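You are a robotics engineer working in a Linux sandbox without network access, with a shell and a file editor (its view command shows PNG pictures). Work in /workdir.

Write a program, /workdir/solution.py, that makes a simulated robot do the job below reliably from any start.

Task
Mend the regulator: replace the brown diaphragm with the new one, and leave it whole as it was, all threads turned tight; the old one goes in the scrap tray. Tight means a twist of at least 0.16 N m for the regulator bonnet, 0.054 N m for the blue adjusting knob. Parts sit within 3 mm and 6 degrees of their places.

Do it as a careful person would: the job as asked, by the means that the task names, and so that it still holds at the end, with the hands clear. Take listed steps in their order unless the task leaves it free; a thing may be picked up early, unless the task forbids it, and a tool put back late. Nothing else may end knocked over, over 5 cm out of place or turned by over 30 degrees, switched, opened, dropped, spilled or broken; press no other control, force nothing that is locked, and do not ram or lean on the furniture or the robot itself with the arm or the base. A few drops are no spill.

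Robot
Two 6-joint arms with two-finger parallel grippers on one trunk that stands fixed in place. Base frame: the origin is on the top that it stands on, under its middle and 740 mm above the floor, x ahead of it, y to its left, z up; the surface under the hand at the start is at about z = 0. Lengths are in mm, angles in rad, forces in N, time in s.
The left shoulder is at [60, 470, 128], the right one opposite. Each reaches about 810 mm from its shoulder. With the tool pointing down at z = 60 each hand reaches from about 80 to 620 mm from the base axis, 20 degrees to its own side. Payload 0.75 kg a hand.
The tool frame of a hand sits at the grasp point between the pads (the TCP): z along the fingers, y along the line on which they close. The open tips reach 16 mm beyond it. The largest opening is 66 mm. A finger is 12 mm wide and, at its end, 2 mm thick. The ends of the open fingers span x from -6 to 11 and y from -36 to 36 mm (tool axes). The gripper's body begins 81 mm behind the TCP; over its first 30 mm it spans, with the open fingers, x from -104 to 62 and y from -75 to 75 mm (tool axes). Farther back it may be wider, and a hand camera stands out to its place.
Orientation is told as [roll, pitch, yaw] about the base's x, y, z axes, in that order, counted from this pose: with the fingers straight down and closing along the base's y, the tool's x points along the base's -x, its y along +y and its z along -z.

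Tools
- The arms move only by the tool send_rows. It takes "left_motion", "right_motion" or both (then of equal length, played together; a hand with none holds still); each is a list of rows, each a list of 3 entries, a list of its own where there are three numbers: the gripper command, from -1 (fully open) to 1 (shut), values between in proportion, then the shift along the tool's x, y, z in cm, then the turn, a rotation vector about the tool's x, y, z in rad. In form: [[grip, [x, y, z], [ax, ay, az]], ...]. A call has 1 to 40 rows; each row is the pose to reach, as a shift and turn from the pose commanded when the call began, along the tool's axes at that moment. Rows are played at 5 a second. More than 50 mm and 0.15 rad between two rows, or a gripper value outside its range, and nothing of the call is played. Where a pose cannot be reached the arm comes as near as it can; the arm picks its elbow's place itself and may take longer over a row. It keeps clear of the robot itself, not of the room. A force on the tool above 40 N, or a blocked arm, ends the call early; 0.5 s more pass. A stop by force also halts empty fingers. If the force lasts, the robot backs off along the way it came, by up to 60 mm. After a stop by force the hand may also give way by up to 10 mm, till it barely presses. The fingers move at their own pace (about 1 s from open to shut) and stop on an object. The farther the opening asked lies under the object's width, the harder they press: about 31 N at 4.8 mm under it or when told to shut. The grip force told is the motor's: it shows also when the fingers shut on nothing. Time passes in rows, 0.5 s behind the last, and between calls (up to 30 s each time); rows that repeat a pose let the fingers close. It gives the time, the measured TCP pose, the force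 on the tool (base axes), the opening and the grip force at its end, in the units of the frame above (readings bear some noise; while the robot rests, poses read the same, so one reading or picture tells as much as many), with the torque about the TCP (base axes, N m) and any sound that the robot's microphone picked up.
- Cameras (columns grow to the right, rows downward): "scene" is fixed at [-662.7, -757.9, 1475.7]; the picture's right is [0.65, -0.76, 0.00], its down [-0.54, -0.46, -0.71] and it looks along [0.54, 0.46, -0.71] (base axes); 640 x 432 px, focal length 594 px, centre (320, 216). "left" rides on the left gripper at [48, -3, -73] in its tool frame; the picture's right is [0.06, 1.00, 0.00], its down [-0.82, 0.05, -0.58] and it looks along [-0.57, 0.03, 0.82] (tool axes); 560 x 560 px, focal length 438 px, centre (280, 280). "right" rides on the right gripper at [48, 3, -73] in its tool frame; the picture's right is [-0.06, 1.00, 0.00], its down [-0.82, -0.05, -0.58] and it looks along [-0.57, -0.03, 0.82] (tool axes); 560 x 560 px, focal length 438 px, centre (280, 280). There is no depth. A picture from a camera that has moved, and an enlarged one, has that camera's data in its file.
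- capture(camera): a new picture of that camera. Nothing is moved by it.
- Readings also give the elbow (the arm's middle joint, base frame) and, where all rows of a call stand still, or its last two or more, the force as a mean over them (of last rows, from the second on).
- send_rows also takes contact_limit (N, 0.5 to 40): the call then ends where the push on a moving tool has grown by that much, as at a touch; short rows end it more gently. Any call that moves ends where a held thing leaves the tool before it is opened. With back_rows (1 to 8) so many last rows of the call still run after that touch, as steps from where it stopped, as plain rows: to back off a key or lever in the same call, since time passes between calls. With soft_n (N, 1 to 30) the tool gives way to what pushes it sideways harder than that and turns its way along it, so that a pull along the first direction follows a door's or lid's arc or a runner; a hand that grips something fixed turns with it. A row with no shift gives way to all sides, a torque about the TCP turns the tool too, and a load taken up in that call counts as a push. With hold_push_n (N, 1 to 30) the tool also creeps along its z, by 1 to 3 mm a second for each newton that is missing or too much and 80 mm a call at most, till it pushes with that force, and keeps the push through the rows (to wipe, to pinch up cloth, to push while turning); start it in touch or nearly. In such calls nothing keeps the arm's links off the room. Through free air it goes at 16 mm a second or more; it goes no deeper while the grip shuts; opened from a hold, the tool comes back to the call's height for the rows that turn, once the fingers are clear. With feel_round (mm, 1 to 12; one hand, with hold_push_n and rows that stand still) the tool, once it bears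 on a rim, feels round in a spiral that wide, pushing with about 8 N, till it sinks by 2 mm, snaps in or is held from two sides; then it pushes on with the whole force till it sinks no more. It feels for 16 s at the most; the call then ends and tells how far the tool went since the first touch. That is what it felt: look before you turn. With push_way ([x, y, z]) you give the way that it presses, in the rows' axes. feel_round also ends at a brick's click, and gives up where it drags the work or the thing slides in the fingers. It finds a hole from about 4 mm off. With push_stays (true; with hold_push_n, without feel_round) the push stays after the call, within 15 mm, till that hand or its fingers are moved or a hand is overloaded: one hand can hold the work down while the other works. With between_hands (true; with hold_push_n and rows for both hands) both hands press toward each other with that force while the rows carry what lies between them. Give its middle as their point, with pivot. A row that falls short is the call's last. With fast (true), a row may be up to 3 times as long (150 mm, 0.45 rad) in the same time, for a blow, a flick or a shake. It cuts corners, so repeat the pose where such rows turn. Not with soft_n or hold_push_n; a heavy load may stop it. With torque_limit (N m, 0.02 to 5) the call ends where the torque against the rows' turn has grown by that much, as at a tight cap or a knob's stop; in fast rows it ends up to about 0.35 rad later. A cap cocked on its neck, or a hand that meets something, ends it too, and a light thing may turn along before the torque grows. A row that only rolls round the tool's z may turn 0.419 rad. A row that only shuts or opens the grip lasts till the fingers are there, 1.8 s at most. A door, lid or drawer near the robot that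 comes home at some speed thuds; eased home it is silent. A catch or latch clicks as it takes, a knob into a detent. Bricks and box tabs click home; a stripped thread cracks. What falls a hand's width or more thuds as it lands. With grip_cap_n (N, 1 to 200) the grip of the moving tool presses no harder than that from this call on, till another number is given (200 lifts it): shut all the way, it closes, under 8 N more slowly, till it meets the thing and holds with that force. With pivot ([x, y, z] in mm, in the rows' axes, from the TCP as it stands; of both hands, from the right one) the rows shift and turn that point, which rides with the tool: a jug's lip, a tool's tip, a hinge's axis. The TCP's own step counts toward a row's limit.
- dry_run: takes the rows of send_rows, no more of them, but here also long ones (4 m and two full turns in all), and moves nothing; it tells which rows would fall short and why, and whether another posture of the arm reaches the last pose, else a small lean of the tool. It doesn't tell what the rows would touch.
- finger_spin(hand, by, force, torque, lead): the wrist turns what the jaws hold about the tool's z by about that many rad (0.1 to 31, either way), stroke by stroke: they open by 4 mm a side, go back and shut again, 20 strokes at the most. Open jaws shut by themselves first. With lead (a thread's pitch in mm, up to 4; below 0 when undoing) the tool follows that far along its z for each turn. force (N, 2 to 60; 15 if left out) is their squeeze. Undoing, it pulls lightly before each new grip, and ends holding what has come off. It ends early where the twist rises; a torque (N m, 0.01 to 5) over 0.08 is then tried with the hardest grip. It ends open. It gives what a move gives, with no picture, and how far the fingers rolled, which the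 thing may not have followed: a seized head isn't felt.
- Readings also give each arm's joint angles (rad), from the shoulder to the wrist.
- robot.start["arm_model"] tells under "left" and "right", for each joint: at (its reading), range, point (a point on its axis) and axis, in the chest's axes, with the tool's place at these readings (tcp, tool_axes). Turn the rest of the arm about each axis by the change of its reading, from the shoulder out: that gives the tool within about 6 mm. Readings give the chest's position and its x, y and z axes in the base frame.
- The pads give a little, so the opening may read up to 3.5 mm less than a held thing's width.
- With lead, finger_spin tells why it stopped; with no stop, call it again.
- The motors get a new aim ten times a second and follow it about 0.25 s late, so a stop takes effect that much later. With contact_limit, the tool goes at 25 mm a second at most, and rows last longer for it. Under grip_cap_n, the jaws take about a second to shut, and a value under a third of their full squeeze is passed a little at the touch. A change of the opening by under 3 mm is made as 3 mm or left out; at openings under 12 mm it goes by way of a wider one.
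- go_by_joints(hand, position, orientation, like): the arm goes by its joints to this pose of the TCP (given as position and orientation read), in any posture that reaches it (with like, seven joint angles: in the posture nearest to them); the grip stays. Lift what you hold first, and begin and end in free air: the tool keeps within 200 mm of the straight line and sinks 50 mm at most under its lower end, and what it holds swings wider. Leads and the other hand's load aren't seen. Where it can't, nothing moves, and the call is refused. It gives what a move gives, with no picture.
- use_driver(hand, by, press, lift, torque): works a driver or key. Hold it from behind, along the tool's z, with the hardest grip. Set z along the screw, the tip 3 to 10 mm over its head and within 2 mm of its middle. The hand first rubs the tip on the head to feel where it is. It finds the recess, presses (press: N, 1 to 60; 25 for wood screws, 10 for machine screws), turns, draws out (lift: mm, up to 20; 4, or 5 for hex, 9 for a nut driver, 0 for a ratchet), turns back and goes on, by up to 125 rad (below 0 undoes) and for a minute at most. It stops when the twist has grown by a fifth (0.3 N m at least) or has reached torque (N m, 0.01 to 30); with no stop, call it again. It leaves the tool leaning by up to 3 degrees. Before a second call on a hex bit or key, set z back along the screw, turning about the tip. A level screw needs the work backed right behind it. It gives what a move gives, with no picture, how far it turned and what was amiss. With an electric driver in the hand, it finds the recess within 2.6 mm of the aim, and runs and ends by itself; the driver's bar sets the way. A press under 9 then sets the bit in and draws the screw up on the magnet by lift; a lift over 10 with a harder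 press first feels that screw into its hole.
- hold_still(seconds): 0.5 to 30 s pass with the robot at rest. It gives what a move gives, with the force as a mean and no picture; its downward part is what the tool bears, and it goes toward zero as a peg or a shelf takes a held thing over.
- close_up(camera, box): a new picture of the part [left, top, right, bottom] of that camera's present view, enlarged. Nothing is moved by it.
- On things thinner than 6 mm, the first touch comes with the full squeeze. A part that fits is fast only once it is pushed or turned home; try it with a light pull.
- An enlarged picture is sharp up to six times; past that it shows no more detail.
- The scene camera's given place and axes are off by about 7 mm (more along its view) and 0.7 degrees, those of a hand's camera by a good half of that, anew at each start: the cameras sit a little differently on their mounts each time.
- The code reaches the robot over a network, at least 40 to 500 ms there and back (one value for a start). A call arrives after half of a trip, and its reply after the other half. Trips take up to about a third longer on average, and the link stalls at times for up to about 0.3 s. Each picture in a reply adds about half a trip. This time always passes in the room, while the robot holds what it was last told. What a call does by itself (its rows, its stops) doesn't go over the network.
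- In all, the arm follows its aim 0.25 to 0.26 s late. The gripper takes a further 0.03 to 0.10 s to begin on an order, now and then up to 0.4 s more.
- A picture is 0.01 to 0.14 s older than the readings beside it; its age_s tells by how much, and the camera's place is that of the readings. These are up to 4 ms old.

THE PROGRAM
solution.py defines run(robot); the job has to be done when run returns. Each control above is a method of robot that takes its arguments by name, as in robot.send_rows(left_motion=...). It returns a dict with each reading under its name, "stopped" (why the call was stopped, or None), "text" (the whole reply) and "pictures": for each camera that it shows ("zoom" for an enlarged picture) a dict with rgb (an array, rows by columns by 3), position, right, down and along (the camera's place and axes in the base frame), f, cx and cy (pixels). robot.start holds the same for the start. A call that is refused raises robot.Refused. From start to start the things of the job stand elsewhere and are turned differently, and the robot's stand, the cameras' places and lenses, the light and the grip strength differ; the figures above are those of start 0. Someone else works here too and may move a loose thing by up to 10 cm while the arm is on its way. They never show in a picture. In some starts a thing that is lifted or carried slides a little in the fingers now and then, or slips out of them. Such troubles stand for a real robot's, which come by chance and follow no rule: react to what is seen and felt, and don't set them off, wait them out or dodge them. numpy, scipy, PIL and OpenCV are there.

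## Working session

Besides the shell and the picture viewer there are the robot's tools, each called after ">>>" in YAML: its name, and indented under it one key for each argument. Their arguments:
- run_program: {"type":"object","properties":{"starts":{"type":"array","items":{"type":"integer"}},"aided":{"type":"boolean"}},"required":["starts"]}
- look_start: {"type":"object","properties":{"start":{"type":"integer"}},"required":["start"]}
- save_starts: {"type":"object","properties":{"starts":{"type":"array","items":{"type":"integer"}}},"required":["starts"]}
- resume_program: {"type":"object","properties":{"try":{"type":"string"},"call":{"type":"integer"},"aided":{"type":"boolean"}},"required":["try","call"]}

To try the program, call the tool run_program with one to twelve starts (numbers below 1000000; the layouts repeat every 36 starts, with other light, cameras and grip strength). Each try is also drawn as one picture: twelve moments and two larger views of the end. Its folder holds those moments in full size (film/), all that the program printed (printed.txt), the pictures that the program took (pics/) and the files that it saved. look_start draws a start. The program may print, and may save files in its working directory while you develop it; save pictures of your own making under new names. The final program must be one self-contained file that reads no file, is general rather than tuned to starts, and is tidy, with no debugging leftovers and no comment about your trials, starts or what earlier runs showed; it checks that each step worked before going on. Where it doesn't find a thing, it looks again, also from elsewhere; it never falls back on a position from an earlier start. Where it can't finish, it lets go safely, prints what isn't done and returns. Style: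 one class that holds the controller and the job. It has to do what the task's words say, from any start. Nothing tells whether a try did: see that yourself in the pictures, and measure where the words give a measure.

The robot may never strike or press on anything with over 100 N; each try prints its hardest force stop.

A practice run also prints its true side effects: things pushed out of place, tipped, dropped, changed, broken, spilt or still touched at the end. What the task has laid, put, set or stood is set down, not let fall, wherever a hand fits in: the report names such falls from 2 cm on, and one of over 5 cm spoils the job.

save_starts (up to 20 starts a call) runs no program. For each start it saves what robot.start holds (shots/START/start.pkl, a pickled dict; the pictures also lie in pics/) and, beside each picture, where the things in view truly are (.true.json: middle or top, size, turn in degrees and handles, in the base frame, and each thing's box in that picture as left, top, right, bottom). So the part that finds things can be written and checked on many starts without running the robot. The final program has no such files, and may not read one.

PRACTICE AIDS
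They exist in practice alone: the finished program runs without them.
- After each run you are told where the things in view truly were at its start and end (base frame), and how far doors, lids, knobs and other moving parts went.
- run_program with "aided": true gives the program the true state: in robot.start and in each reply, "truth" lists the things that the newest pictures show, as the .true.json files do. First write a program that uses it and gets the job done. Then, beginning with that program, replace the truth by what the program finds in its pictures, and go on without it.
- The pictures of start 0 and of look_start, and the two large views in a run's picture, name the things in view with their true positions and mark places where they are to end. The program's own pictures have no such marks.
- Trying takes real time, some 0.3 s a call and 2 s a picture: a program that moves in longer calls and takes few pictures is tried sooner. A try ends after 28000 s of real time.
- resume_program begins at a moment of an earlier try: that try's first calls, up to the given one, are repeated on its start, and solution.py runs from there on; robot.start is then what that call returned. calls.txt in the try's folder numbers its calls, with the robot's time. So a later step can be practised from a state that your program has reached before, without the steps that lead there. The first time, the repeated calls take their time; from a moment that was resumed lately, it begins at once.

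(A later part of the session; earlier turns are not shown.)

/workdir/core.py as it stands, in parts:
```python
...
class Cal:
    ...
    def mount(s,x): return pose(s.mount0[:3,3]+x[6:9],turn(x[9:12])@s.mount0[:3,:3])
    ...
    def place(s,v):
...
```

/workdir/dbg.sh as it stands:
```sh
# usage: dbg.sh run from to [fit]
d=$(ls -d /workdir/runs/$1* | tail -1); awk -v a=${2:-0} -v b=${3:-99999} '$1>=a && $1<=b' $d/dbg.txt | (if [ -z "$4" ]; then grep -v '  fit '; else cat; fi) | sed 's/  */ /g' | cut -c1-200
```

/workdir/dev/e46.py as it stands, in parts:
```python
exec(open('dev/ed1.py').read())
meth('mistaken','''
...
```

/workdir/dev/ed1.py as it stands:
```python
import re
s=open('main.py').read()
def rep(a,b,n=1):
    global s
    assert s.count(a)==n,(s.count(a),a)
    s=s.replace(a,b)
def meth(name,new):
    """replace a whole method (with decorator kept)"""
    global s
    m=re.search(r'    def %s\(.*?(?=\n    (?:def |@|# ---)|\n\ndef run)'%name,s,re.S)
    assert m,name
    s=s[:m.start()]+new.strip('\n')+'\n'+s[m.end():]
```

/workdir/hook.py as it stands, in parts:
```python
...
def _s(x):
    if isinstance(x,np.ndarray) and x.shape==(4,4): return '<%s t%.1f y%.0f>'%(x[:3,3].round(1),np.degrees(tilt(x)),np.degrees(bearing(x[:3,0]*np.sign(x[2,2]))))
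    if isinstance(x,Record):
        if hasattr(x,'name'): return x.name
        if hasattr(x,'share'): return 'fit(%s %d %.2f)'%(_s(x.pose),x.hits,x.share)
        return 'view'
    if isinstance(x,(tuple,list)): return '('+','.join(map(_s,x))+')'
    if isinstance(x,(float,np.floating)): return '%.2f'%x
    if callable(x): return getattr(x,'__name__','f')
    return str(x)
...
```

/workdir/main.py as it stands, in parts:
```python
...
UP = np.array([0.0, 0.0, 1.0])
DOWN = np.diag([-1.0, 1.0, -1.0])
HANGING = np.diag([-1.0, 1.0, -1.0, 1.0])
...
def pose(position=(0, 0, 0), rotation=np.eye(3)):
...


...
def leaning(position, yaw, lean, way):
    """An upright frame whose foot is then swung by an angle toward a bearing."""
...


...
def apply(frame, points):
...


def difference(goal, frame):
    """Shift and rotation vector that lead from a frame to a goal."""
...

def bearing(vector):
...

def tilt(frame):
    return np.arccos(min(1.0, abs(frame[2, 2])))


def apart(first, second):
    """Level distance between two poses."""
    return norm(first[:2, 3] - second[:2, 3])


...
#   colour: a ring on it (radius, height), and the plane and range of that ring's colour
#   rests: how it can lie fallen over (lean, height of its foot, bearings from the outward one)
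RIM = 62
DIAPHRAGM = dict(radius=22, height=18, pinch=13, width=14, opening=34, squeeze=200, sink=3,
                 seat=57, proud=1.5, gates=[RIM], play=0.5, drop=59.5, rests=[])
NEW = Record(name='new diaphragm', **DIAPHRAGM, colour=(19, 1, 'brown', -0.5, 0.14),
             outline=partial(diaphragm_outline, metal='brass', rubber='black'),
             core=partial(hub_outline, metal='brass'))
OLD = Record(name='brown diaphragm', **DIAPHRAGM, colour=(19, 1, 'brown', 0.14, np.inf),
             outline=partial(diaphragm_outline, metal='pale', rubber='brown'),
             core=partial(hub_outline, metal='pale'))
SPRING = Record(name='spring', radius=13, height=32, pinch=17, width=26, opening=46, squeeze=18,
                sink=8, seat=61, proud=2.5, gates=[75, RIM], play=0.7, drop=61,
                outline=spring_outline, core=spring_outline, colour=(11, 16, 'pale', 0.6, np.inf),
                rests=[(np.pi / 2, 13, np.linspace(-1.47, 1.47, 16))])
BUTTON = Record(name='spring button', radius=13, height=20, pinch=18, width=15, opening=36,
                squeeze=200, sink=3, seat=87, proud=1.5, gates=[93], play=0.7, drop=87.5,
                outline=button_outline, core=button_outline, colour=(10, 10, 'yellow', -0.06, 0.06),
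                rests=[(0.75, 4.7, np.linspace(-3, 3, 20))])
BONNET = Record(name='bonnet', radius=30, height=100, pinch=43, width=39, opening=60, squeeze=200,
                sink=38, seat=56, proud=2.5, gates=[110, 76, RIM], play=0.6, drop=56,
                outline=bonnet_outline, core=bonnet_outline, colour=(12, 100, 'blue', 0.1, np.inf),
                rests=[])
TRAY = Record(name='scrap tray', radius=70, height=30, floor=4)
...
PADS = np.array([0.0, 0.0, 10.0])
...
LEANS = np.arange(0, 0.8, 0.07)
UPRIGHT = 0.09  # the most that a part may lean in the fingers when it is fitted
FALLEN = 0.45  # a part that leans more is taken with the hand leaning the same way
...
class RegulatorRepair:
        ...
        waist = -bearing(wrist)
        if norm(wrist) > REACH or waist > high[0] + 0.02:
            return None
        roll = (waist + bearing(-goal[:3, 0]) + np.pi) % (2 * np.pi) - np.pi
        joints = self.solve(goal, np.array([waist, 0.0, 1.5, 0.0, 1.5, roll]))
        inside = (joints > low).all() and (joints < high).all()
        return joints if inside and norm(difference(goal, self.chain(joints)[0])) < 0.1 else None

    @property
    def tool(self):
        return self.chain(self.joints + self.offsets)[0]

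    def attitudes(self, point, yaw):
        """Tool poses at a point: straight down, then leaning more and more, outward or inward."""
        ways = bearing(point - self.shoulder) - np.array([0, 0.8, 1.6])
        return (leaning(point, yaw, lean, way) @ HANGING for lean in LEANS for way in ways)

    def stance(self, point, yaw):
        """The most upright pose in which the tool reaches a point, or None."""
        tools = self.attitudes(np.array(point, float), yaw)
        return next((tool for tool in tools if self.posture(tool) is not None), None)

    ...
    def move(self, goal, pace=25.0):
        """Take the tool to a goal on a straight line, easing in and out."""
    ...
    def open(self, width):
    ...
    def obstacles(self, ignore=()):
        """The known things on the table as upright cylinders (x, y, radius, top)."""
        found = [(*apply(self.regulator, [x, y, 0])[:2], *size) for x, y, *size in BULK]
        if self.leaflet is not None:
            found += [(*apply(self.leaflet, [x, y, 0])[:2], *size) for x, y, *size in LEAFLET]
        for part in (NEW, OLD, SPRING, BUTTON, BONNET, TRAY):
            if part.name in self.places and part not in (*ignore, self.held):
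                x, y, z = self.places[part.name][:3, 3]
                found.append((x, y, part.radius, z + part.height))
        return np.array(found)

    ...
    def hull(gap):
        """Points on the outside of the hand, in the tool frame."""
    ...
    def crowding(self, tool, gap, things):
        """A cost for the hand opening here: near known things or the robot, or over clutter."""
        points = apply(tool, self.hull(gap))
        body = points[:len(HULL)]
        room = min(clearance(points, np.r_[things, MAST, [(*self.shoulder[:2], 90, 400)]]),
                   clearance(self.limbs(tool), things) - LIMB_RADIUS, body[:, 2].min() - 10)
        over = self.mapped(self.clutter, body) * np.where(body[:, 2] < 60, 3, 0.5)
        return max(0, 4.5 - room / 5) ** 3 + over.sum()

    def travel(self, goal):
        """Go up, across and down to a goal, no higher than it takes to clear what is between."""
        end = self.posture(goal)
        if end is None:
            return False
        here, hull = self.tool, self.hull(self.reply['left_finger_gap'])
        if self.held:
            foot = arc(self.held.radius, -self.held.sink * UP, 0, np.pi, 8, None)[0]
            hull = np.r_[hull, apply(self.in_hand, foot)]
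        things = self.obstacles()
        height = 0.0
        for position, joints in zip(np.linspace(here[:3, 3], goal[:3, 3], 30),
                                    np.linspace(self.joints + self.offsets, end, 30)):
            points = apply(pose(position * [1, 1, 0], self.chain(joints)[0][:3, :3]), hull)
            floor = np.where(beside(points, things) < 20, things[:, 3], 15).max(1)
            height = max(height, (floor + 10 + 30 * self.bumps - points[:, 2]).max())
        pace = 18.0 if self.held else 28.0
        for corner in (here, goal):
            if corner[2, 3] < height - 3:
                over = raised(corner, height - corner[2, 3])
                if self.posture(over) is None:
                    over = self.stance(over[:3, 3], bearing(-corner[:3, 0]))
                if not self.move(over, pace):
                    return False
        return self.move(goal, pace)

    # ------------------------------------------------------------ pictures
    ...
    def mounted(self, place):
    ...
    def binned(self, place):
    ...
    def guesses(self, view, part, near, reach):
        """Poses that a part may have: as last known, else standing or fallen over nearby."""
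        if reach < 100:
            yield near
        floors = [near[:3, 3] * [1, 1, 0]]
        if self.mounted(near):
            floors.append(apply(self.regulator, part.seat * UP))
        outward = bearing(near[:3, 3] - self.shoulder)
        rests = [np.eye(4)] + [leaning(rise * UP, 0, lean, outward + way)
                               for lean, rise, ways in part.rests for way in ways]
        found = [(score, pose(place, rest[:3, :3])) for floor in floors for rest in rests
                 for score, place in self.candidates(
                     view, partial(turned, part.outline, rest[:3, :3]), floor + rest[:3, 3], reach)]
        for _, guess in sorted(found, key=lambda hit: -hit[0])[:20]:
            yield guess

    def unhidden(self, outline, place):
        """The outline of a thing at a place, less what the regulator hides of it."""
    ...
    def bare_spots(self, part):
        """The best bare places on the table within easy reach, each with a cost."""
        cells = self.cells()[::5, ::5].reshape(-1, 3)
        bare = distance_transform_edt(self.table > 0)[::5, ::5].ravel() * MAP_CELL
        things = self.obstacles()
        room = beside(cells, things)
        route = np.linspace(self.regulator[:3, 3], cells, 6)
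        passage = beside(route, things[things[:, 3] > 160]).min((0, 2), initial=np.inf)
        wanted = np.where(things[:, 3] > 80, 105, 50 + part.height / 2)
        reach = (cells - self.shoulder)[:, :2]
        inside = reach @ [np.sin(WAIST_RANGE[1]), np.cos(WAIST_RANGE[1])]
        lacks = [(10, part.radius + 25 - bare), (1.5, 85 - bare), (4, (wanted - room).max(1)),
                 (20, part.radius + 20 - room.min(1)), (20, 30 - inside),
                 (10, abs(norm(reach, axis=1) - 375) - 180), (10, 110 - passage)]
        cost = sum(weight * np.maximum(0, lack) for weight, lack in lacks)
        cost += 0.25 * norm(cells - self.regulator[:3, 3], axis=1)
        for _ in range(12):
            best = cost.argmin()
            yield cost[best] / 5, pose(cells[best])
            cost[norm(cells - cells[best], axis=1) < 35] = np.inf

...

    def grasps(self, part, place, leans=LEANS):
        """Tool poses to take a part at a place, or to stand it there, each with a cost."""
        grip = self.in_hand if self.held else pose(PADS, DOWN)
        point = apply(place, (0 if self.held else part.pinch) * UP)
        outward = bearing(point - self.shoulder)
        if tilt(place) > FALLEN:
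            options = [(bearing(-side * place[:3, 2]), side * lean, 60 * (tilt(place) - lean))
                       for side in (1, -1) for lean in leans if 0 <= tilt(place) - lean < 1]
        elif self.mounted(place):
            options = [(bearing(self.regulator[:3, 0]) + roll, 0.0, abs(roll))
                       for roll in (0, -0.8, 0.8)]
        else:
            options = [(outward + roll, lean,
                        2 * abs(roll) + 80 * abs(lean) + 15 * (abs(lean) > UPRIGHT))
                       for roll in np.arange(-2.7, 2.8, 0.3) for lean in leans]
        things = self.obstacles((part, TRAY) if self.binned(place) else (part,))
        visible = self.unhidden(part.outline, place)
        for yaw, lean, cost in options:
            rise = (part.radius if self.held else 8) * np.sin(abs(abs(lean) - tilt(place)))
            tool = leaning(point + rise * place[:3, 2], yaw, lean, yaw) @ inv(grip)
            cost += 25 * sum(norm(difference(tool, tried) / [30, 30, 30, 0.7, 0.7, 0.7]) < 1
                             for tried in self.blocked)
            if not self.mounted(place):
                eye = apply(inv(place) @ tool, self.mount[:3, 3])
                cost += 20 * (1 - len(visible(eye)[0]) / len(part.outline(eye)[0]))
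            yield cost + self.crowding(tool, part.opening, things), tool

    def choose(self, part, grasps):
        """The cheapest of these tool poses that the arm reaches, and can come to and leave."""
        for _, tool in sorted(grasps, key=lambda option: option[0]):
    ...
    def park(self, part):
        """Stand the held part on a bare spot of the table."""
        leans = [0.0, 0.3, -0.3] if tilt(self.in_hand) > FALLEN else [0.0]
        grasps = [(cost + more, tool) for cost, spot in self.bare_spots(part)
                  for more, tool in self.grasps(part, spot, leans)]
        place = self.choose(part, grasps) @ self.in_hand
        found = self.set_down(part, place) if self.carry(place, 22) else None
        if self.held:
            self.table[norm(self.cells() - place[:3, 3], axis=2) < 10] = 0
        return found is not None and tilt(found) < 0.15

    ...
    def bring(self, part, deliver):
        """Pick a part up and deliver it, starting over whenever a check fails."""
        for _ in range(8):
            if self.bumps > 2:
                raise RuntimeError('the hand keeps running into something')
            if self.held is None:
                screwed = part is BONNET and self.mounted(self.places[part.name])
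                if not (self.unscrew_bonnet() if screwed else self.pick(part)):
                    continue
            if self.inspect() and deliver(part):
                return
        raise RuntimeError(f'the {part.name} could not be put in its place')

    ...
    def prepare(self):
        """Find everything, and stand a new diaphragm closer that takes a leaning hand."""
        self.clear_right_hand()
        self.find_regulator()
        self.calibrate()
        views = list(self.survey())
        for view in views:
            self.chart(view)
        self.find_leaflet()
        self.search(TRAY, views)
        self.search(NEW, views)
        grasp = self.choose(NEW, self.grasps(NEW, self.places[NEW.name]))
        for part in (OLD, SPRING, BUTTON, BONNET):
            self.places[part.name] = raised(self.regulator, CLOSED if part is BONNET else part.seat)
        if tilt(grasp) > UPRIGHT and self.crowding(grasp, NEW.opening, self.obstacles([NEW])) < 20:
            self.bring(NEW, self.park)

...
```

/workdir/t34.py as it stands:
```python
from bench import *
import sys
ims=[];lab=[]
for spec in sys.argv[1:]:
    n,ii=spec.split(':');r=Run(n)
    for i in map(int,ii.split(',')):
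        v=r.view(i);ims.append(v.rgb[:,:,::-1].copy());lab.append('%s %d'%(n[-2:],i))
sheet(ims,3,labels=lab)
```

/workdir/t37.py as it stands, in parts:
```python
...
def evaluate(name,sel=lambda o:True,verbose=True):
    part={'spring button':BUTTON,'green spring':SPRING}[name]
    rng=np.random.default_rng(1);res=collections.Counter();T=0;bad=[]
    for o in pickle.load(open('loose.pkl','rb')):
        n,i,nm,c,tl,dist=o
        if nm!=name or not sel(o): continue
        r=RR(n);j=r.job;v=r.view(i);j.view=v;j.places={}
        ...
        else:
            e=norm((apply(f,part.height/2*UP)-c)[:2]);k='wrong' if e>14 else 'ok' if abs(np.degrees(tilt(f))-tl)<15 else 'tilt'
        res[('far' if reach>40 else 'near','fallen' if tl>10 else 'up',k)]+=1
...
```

>>> run_program:
  starts: [2,7,14]
  aided: true

```text
start 2: the program ran to its end; ended at 515 s after 228 calls; force stops 0; side effects: none; picture: runs/045_start2/film.png
truly, at the start (base frame, mm): new diaphragm middle [36.0, 145.0, 9.0], turned -128.0 degrees; regulator bonnet middle [150.0, 320.0, 84.0], turned -90.0 degrees; blue adjusting knob middle [150.0, 320.0, 129.0], turned -90.0 degrees; scrap tray top [272.0, 44.0, 4.0], turned -80.0 degrees; leaflet middle [384.0, 376.0, 133.0], turned -77.0 degrees; hose chart middle [530.0, -450.0, 148.0], turned -90.0 degrees; red hose plug middle [268.0, -360.0, 9.0], turned -90.0 degrees; red hose middle [175.0, -287.0, 5.0]; scrap tray middle [272.0, 44.0, 15.0], turned -80.0 degrees; work gloves middle [418.0, 726.0, 13.0], turned -170.0 degrees; blue hose plug middle [268.0, -155.0, 9.0], turned -90.0 degrees
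truly, at the end (base frame, mm): new diaphragm middle [199.0, 699.0, 9.0], turned 136.0 degrees; green spring middle [171.0, 277.0, 28.0], turned -15.0 degrees; regulator bonnet middle [191.0, 219.0, 56.0], turned -151.0 degrees; blue adjusting knob middle [212.0, 187.0, 26.0], turned -150.0 degrees; brown diaphragm middle [150.0, 320.0, 66.0], turned -90.0 degrees; scrap tray top [272.0, 44.0, 4.0], turned -80.0 degrees; leaflet middle [384.0, 376.0, 133.0], turned -77.0 degrees; hose chart middle [530.0, -450.0, 148.0], turned -90.0 degrees; red hose plug middle [268.0, -360.0, 9.0], turned -90.0 degrees; red hose middle [175.0, -287.0, 5.0]; scrap tray middle [272.0, 44.0, 15.0], turned -80.0 degrees; blue hose plug middle [268.0, -155.0, 9.0], turned -90.0 degrees
new diaphragm 35 ([199.0, 698.0, 9.0], 0) gap 0.0; new diaphragm 55 ([199.0, 699.0, 9.0], 0) gap 0.0; bonnet 85 ([150.0, 320.0, 88.0], 0) gap 37.0; bonnet 115 ([191.0, 219.0, 56.0], 128) gap 0.0; FAILED the bonnet could not be gripped
calls 229 t 515.2 cpu 17

start 7: the program ran to its end; ended at 440 s after 266 calls; force stops 0; side effects: none; picture: runs/045_start7/film.png
truly, at the start (base frame, mm): new diaphragm middle [183.0, 131.0, 9.0], turned 118.0 degrees; regulator bonnet middle [250.0, 220.0, 84.0], turned -90.0 degrees; blue adjusting knob middle [250.0, 220.0, 129.0], turned -90.0 degrees; scrap tray top [171.0, -69.0, 4.0], turned -93.0 degrees; leaflet middle [454.0, 286.0, 133.0], turned -87.0 degrees; red hose plug middle [368.0, -460.0, 9.0], turned -90.0 degrees; red hose middle [275.0, -387.0, 5.0]; red hose plug middle [368.0, -315.0, 9.0], turned -90.0 degrees; blue hose plug middle [368.0, -255.0, 9.0], turned -90.0 degrees; work gloves middle [518.0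, 626.0, 13.0], turned -170.0 degrees; hose chart middle [630.0, -550.0, 148.0], turned -90.0 degrees
truly, at the end (base frame, mm): new diaphragm middle [182.0, 133.0, 9.0], turned 108.0 degrees; green spring middle [250.0, 219.0, 77.0], turned -91.0 degrees; spring button middle [250.0, 220.0, 97.0], turned -91.0 degrees; regulator bonnet middle [292.0, 324.0, 27.0], turned -133.0 degrees; blue adjusting knob middle [337.0, 309.0, 22.0], turned 83.0 degrees; brown diaphragm middle [250.0, 220.0, 66.0], turned -90.0 degrees; scrap tray top [171.0, -69.0, 4.0], turned -93.0 degrees; leaflet middle [464.0, 286.0, 133.0], turned -88.0 degrees; red hose plug middle [368.0, -460.0, 9.0], turned -90.0 degrees; red hose middle [275.0, -387.0, 5.0]; red hose plug middle [368.0, -315.0, 9.0], turned -90.0 degrees; blue hose plug middle [368.0, -255.0, 9.0], turned -90.0 degrees; hose chart middle [630.0, -550.0, 148.0], turned -90.0 degrees; work gloves middle [518.0, 626.0, 13.0], turned -170.0 degrees
new diaphragm 35 ([183.0, 131.0, 9.0], 0) gap 0.0; new diaphragm 55 ([182.0, 133.0, 9.0], 0) gap 0.0; bonnet 85 ([250.0, 220.0, 88.0], 0) gap 36.3; bonnet 115 ([250.0, 220.0, 88.0], 0) gap 0.0; bonnet 30 ([247.0, 378.0, 32.0], 0) gap 37.5; bonnet 45 ([247.0, 379.0, 32.0], 0) gap 0.0; bonnet 58 ([292.0, 324.0, 27.0], 96) gap 0.0; calls 267 t 439.5 cpu 18

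start 14: the program ran to its end; ended at 631 s after 325 calls; force stops 1, the hardest at 66 N; side effects: none; picture: runs/045_start14/film.png
truly, at the start (base frame, mm): new diaphragm middle [300.0, 148.0, 9.0], turned 173.0 degrees; regulator bonnet middle [200.0, 120.0, 84.0], turned -90.0 degrees; blue adjusting knob middle [200.0, 120.0, 129.0], turned -90.0 degrees; scrap tray top [152.0, -120.0, 4.0], turned -24.0 degrees; work gloves middle [468.0, 526.0, 13.0], turned -170.0 degrees; red hose plug middle [318.0, -415.0, 9.0], turned -90.0 degrees; red hose plug middle [318.0, -560.0, 9.0], turned -90.0 degrees; red hose middle [225.0, -487.0, 5.0]; blue hose plug middle [318.0, -355.0, 9.0], turned -90.0 degrees; hose chart middle [580.0, -650.0, 148.0], turned -90.0 degrees; leaflet middle [460.0, 62.0, 133.0], turned -93.0 degrees
truly, at the end (base frame, mm): new diaphragm middle [322.0, 155.0, 9.0], turned -179.0 degrees; green spring middle [201.0, 119.0, 77.0], turned -90.0 degrees; spring button middle [200.0, 120.0, 97.0], turned -89.0 degrees; regulator bonnet middle [181.0, 280.0, 32.0], turned 21.0 degrees; blue adjusting knob middle [181.0, 280.0, 80.0], turned 57.0 degrees; brown diaphragm middle [200.0, 120.0, 66.0], turned -91.0 degrees; scrap tray top [152.0, -120.0, 4.0], turned -24.0 degrees; red hose plug middle [318.0, -415.0, 9.0], turned -90.0 degrees; red hose plug middle [318.0, -560.0, 9.0], turned -90.0 degrees; red hose middle [225.0, -487.0, 5.0]; blue hose plug middle [318.0, -355.0, 9.0], turned -90.0 degrees; leaflet middle [460.0, 62.0, 133.0], turned -93.0 degrees; hose chart middle [580.0, -650.0, 148.0], turned -90.0 degrees
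new diaphragm 35 ([298.0, 153.0, 9.0], 0) gap 0.0; new diaphragm 55 ([322.0, 155.0, 9.0], 0) gap 0.0; bonnet 85 ([200.0, 120.0, 88.0], 0) gap 36.9; bonnet 115 ([200.0, 120.0, 88.0], 0) gap 0.0; bonnet 30 ([173.0, 272.0, 32.0], 1) gap 38.2; bonnet 45 ([184.0, 280.0, 32.0], 0) gap 0.0; bonnet 58 ([183.0, 281.0, 33.0], 2) gap 39.3; calls 326 t 630.8 cpu 24
```

```bash
cd /workdir && n=$(grep "force on the tool" runs/045_start14/dbg.txt | head -1 | awk '{print $1}'); echo $n; sh dbg.sh 045_start14 $((n-9)) $((n+6)) | grep -v "site\|admits\|in reach\|TRUE blue\|stops so far: 1, the hardest at 66 N *$" | cut -c1-140 | head -50
```

```text
138
 129 settle -> True n=1 at <[293. 145.6 52.4] t0.3 y-3> err [-0.6 0.4 -0.8] F[-3.0, 5.9, -2.9]
 130 move -> True n=1 at <[295.9 147.9 25. ] t0.3 y-3> err [-3.5 -1.9 -0.4] F[3.3, -1.2, 6.4]
 132 settle -> False n=2 at <[295.9 148.2 23.4] t0.7 y-3> err [-3.5 -2.2 -0.8] F[2.4, 1.8, 5.8]
 133 move -> True n=1 at <[291.3 144.9 50.5] t0.4 y-3> err [1.1 1.1 1.1] F[1.5, -0.1, -8.6]
 133 < pick -> False 
 133 > pick new diaphragm t=298.9
 135 choose -> <[290.8 148.2 24.2] t16.0 y-54> 
 136 move -> True n=1 at <[289. 143.8 117.8] t0.6 y-3> err [2.2 0.9 0.2] F[-0.1, 0.8, -8.1]
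 137 move -> True n=1 at <[285.3 155.9 115.9] t15.8 y-54> err [ 0.8 -1.1 2.1] F[6.5, -10.1, -0.3]
 138 !! stopped in row 5 (left hand): the force on the tool passed its limit at 66 N (the readings are from after the stop); the commanded p
 138 move -> False n=1 at <[284.3 155.8 69.3] t16.9 y-55> err [ 1.8 -1.1 -17.3] F[-0.3, 0.2, 0.5]
 138 < pick -> False 
 138 > pick new diaphragm t=308.4
 140 choose -> <[293.1 142. 24.8] t24.1 y100> 
 141 move -> True n=1 at <[283. 153.2 149.8] t16.8 y-55> err [ 1.3 2.6 -0.5] F[1.5, 0.0, -7.8]
 144 move -> True n=3 at <[293.8 127.8 149.8] t23.7 y99> err [ 1.5 2.6 -0.5] F[-8.4, 13.6, -3.8]
```

```bash
cd /workdir && sh dbg.sh 045_start14 58 160 | grep -v "site\|admits\|in reach\|TRUE blue\|stops so far: 1, the hardest at 66 N *$" | grep -E "pick|choose|settle|detect|stopped|INJ|TRUE new|inspect" | cut -c1-130 | head -60; python3 t31.py 045_start14 128 133; python3 t34.py 045_start14:128
```

```text
 59 detect view scrap tray <[209.4 295.7 -0. ] t0.0 y0> 220 -> None 
 59 detect view scrap tray <[158.7 181. 0. ] t0.0 y0> 220 -> None 
 59 detect view scrap tray <[200.9 -9.6 0. ] t0.0 y0> 220 -> <[ 140.9 -129.6 0. ] t0.0 y0> 
 63 detect view scrap tray <[ 140.9 -129.6 0. ] t0.0 y0> 40 -> <[ 140.9 -129.6 0. ] t0.0 y0> 
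 63 detect view new diaphragm <[209.4 295.7 -0. ] t0.0 y0> 220 -> <[295.1 141.5 0.3] t3.2 y-0> 
 65 detect view new diaphragm <[295.1 141.5 0.3] t3.2 y-0> 40 -> <[294.9 141. -0.1] t3.8 y-0> 
 66 choose -> <[295.7 140.8 23.4] t0.0 y168> 
 66 > pick new diaphragm t=173.3
 68 choose -> <[296.3 138. 24.2] t16.0 y100> 
 72 detect view new diaphragm <[294.9 141. -0.1] t3.8 y-0> 40 -> <[294.3 141.8 -0.6] t0.5 y-0> 
 73 settle -> True n=1 at <[296.7 130.3 52.4] t16.0 y101> err [-0.4 0.8 -0.8] F[4.3, -6.1, 1.2]
 79 settle -> True n=5 at <[295. 138.4 23.9] t16.0 y102> err [-0.1 0.5 -0.2] F[3.8, -7.0, -2.2]
 80 detect view new diaphragm <[294.3 141.8 -0.6] t0.5 y-0> 40 -> <[294.6 141.8 -0.4] t0.5 y-0> 
 81 TRUE new diaphragm [300.0, 149.0, 9.0] tilt 0 [0.0, 18.0]
 83 TRUE new diaphragm [299.0, 151.0, 18.0] tilt 1 [9.0, 28.0]
 83 < pick -> True 
 84 inspect -> True in_hand [ 4.37 0.27 23.9 ] axis [-16.1 0. ] place <[293.6 144.2 8.8] t0.9 y101>
 85 TRUE new diaphragm [297.0, 154.0, 37.0] tilt 5 [26.0, 48.0]
 86 TRUE new diaphragm [298.0, 153.0, 9.0] tilt 0 [0.0, 18.0]
 87 INJECT new diaphragm 35
 88 inspect -> False 
 88 > pick new diaphragm t=204.0
 90 choose -> <[294.5 143.1 59.7] t12.0 y168> 
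 97 detect view new diaphragm <[292.3 143.7 35.4] t1.0 y101> 40 -> <[292.1 147.1 -0.8] t0.3 y-0> 
 97 < pick -> False 
 97 > pick new diaphragm t=231.3
 99 choose -> <[292.9 143.1 24.6] t24.1 y100> 
 106 detect view new diaphragm <[292.1 147.1 -0.8] t0.3 y-0> 40 -> <[292.7 147.1 -0.5] t0.7 y-0> 
 106 settle -> True n=0 at <[296.2 131.1 51.9] t23.8 y101> err [-0.6 0.2 -0.5] F[0.6, -2.4, 4.2]
 109 settle -> False n=2 at <[293.9 140.3 26.7] t23.8 y101> err [-0.5 2.7 -1.8] F[0.1, -2.7, 5.4]
 110 < pick -> False 
 110 > pick new diaphragm t=265.4
 112 choose -> <[293.4 142.9 24.8] t24.1 y100> 
 116 detect view new diaphragm <[292.7 147.1 -0.5] t0.7 y-0> 40 -> <[292.7 147.2 -0.3] t0.7 y-0> 
 117 settle -> True n=1 at <[295.8 131.6 50.9] t24.1 y100> err [-0.2 -0.2 0.5] F[-0.4, -0.4, -5.9]
 120 settle -> False n=2 at <[294. 139.8 26.3] t23.9 y101> err [-0.5 3.2 -1.3] F[8.7, -14.4, 2.4]
 121 < pick -> False 
 121 > pick new diaphragm t=277.6
 123 choose -> <[292.7 147.1 22.8] t0.0 y-3> 
 128 detect view new diaphragm <[292.7 147.2 -0.3] t0.7 y-0> 40 -> <[292.6 146. -0.5] t0.8 y-0> 
 129 settle -> True n=1 at <[293. 145.6 52.4] t0.3 y-3> err [-0.6 0.4 -0.8] F[-3.0, 5.9, -2.9]
 132 settle -> False n=2 at <[295.9 148.2 23.4] t0.7 y-3> err [-3.5 -2.2 -0.8] F[2.4, 1.8, 5.8]
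 133 < pick -> False 
 133 > pick new diaphragm t=298.9
 135 choose -> <[290.8 148.2 24.2] t16.0 y-54> 
 138 !! stopped in row 5 (left hand): the force on the tool passed its limit at 66 N (the readings are from after the stop); the c
 138 < pick -> False 
 138 > pick new diaphragm t=308.4
 140 choose -> <[293.1 142. 24.8] t24.1 y100> 
 146 detect view new diaphragm <[292.6 146. -0.5] t0.8 y-0> 40 -> <[292.9 147.4 -0.5] t0.8 y-0> 
 146 settle -> True n=0 at <[294.8 130. 53.9] t23.6 y101> err [ 0.8 1.6 -2.6] F[1.2, -2.2, 3.6]
 149 settle -> False n=2 at <[293.5 139.6 25.8] t23.4 y101> err [-0. 3.6 -1. ] F[12.5, -20.0, -0.2]
 150 < pick -> False 
 150 > pick new diaphragm t=334.0
 152 choose -> <[292.8 147.3 22.6] t0.0 y168> 
 159 detect view new diaphragm <[292.9 147.4 -0.5] t0.8 y-0> 40 -> <[292.5 146.9 -0.6] t0.3 y0> 
129 q [ 946.  278. 1813.  -63. 1059.  850.] moved [  0.   0. -12.   5.   1.  -2.] cmd-q [-2. -8. -8. 14. -2. -5.] j2 0.000
130 q [ 941.  323. 1851.  -73.  972.  853.] moved [ -5.  44.  38. -10. -87.   3.] cmd-q [ 8.  3. 12. 14. -5. -2.] j2 0.000
131 q [ 941.  325. 1853.  -75.  970.  853.] moved [ 0.  2.  2. -3. -2. -0.] cmd-q [14.  7. -1. 15.  0. -5.] j2 0.000
132 q [ 944.  326. 1853.  -81.  968.  854.] moved [ 3.  0.  0. -5. -2.  1.] cmd-q [16.  7.  0. 19.  1. -6.] j2 0.000
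133 q [ 954.  281. 1816.  -70. 1056.  864.] moved [ 10. -44. -37.  10.  87.  10.] cmd-q [  3. -25.  -5.  20.  -2. -11.] j2 0.000
[[-1.1  -1.82  0.03 -3.05 -1.83 -3.05]
 [ 1.33  1.22  3.11  3.05  2.2   3.05]]
```

View /workdir/v/a.jpg

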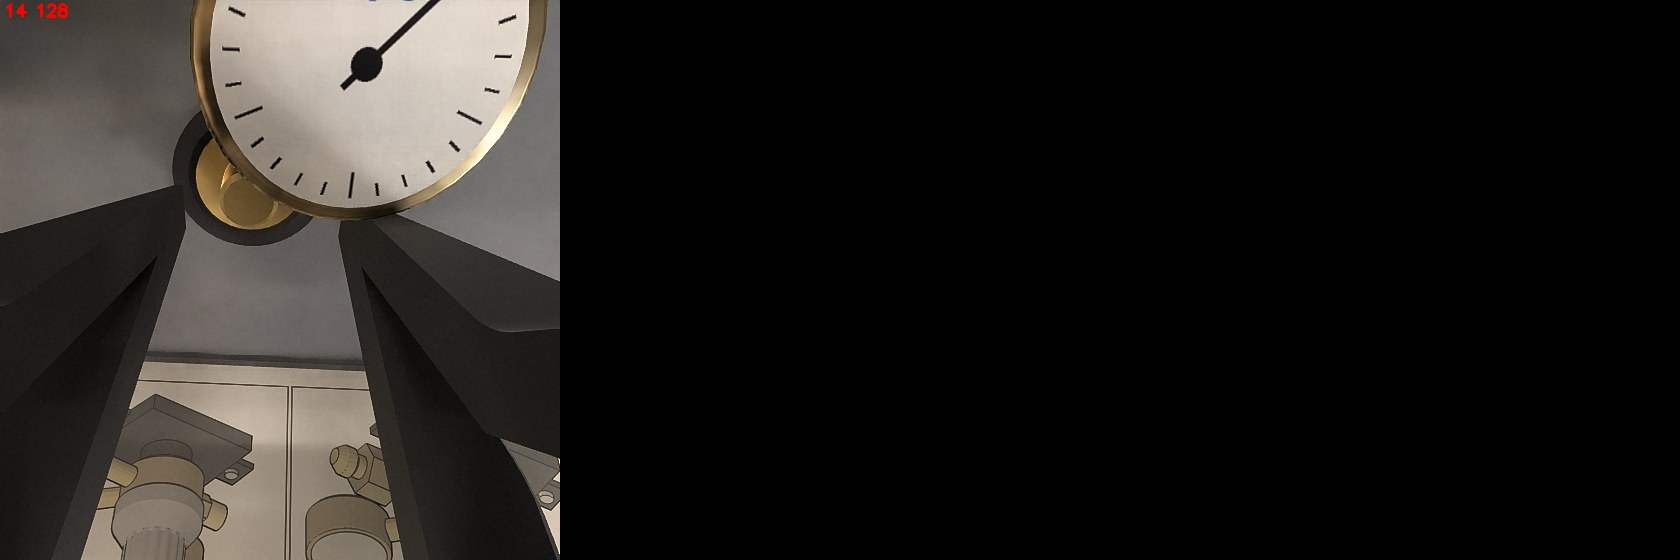

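```bash
cd /workdir && grep -n "tilt(" main.py | cut -c1-120; cat > dev/e47.py <<'EOF'
exec(open('dev/ed1.py').read())
rep('''def tilt(frame):
    return np.arccos(min(1.0, abs(frame[2, 2])))
''','''def tilt(frame):
    return np.arccos(np.clip(frame[2, 2], -1, 1))


def foot_height(part, lean):
    """How high the middle of a part's foot is when it rests on the table with this lean."""
    return max(radius * abs(np.sin(lean)) - z * np.cos(lean) for radius, z in part.rims)
''')
s=s.replace('tilt(self.in_hand)','self.skew')
rep('tilt(grasp)','tilt(HANGING @ grasp)')
rep('''    def attitudes(self''','''    @property
    def skew(self):
        """How far the held part leans in the fingers."""
        return tilt(HANGING @ self.in_hand)

    def attitudes(self''')
rep('''#   rests: how it can lie fallen over (lean, height of its foot, bearings from the outward one)
''','''#   rims, rests: the rims (radius, height) it can rest on, and the leans at which it can lie
#     fallen over, each with the bearings, from the outward one, in which to look for it
''')
rep("drop=59.5, rests=[])","drop=59.5, rims=[(22, 0)], rests=[])")
rep("rests=[(np.pi / 2, 13, np.linspace(-1.47, 1.47, 16))])","rims=[(13, 0)], rests=[(np.pi / 2, np.linspace(-1.47, 1.47, 16))])")
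rep('''                rests=[(0.75, 4.7, np.linspace(-3, 3, 20))])
''','''                rims=[(7, 0), (13.25, 10), (7.5, 20)],
                rests=[(0.75, np.linspace(-3, 3, 20)), (2.09, np.linspace(-3, 3, 20)), (np.pi, [0])])
FALLEN_BUTTON = Record(**{**vars(BUTTON), 'pinch': 8, 'width': 26, 'opening': 48})
''')
rep("                rests=[])\nTRAY","                rims=[(30, 0)], rests=[])\nTRAY")
rep('''[leaning(rise * UP, 0, lean, outward + way)
                               for lean, rise, ways in part.rests for way in ways]''','''[leaning(foot_height(part, lean) * UP, 0, lean, outward + way)
                               for lean, ways in part.rests for way in ways]''')
rep('''        for part in (NEW, OLD, SPRING, BUTTON, BONNET, TRAY):
            if part.name in self.places and part not in (*ignore, self.held):
''','''        names = set(self.places) - {part.name for part in (*ignore, self.held) if part}
        for part in (NEW, OLD, SPRING, BUTTON, BONNET, TRAY):
            if part.name in names:
''')
rep('''        points = apply(tool, self.hull(gap))
        body''','''        points = apply(tool, np.r_[self.hull(gap), self.hull(gap) - 30 * UP])
        body''')
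rep('''"""A cost for the hand opening here: near''','''"""A cost for the hand coming here: near''')
rep('''        return self.move(goal, pace)
''','''        return self.move(goal, 14.0 if goal[2, 3] < height - 3 else pace)
''')
meth('grasps','''
    def grasps(self, part, place, leans=LEANS):
        """Tool poses to take a part at a place, or to stand it there, each with a cost."""
        grip = self.in_hand if self.held else pose(PADS, DOWN)
        point = apply(place, (0 if self.held else part.pinch) * UP)
        fallen = tilt(place) if tilt(place) > FALLEN else 0.0
        if np.sin(fallen) > 0.3:
            options = [(bearing(-side * place[:3, 2]), side * lean, 0.0)
                       for side in (1, -1) for lean in leans]
        elif self.mounted(place):
            options = [(bearing(self.regulator[:3, 0]) + roll, 0.0, abs(roll))
                       for roll in (0, -0.8, 0.8)]
        else:
            options = [(bearing(point - self.shoulder) + roll, lean, 2 * abs(roll))
                       for roll in np.arange(-2.7, 2.8, 0.3) for lean in leans]
        things = self.obstacles((part, TRAY) if self.binned(place) else (part,))
        visible = self.unhidden(part.outline, place)
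        for yaw, lean, cost in options:
            rise = foot_height(part, lean) if self.held else 2 if fallen else 8 * np.sin(lean)
            tool = leaning(point + rise * UP, yaw, lean, yaw) @ inv(grip)
            skew = abs(abs(lean) - fallen)
            cost += 60 * skew * (1 + skew) + 15 * (skew > UPRIGHT)
            cost += 25 * sum(norm(difference(tool, tried) / [30, 30, 30, 0.7, 0.7, 0.7]) < 1
                             for tried in self.blocked)
            if not self.mounted(place):
                eye = apply(inv(place) @ tool, self.mount[:3, 3])
                cost += 20 * (1 - len(visible(eye)[0]) / len(part.outline(eye)[0]))
            yield cost + self.crowding(tool, part.opening, things), tool
''')
rep('''        """Stand the held part on a bare spot of the table."""
        leans = [0.0, 0.3, -0.3] if self.skew > FALLEN else [0.0]
''','''        """Set the held part on a bare spot, as upright as can be; True if it then stands."""
        leans = [0.0]
        if self.skew > FALLEN:
            leans += [side * lean for lean in (0.3, *dict(part.rests)) for side in (1, -1)]
''')
rep('''            if self.held is None:
                screwed''','''            if self.held is None:
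                if part is BUTTON and tilt(self.places[part.name]) > FALLEN:
                    self.bring(FALLEN_BUTTON, self.park)
                screwed''')
rep("for _ in range(8):\n            if self.bumps","for _ in range(12):\n            if self.bumps")
open('main.py','w').write(s)
h=open('hook.py').read()
h=h.replace("np.degrees(tilt(x)),","np.degrees(tilt(x)) if tilt(x)<2.3 else -np.degrees(np.pi-tilt(x)),")
open('hook.py','w').write(h)
EOF
python3 dev/e47.py; sed -i 's/tilt(f))-tl)<15/tilt(f))-tl)<15 or (part is SPRING and tl>170)/' t37.py; python3 t36.py; python3 t37.py b
```

```text
66:def tilt(frame):
929:        level = -2.5 < place[2, 3] - part.seat < part.proud and tilt(place) < 0.06
984:        if tilt(place) > FALLEN and self.mapped(self.table, middle) <= 0:
1072:        if tilt(place) > FALLEN:
1073:            options = [(bearing(-side * place[:3, 2]), side * lean, 60 * (tilt(place) - lean))
1074:                       for side in (1, -1) for lean in leans if 0 <= tilt(place) - lean < 1]
1085:            rise = (part.radius if self.held else 8) * np.sin(abs(abs(lean) - tilt(place)))
1234:        leans = [0.0, 0.3, -0.3] if tilt(self.in_hand) > FALLEN else [0.0]
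1241:        return found is not None and tilt(found) < 0.15
1275:        if tilt(self.in_hand) < UPRIGHT:
1279:                if tilt(self.in_hand) > UPRIGHT:
1283:                if place[2, 3] < part.drop + 1.5 and tilt(place) < 0.1:
1395:        if tilt(grasp) > UPRIGHT and self.crowding(grasp, NEW.opening, self.obstacles([NEW])) < 20:
Counter({('green spring', False, 0): 49, ('spring button', False, 0): 34, ('spring button', False, 2): 26, ('spring button', False, 1): 12, ('green spring', False, 2): 12, ('green spring', True, 2): 12, ('spring button', True, 2): 12, ('green spring', False, 1): 8, ('spring button', True, 0): 5, ('green spring', True, 0): 3, ('spring button', True, 1): 3, ('spring button', True, 3): 3, ('green spring', True, 1): 1, ('green spring', True, 3): 1, ('spring button', False, 3): 1})
spring button [(('far', 'fallen', 'none'), 6), (('far', 'fallen', 'ok'), 7), (('far', 'fallen', 'tilt'), 2), (('far', 'fallen', 'wrong'), 1), (('far', 'up', 'none'), 2), (('far', 'up', 'ok'), 20), (('far', 'up', 'tilt'), 7), (('near', 'fallen', 'ok'), 6), (('near', 'fallen', 'tilt'), 1), (('near', 'up', 'ok'), 44)] cpu 140
[('043_start1', 288, 'tilt', 371, 0), ('043_start1', 291, 'tilt', 403, 0), ('043_start1', 295, 'none', 380, 0), ('043_start1', 376, 'tilt', 394, 0), ('043_start1', 413, 'tilt', 371, 0), ('043_start10', 281, 'tilt', 385, 0), ('043_start10', 391, 'none', 401, 43), ('043_start4', 201, 'tilt', 374, 0), ('043_start4', 232, 'none', 372, 0), ('044_start10', 158, 'tilt', 155, 180), ('044_start10', 166, 'tilt', 388, 180), ('044_start13', 161, 'none', 390, 120), ('044_start13', 164, 'none', 422, 120), ('044_start13', 166, 'none', 395, 120), ('044_start13', 169, 'tilt', 427, 120), ('044_start13', 172, 'wrong', 388, 120), ('044_start13', 180, 'none', 479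, 120), ('040_start72', 270, 'none', 508, 43), ('040_start80', 184, 'tilt', 415, 0)]
```

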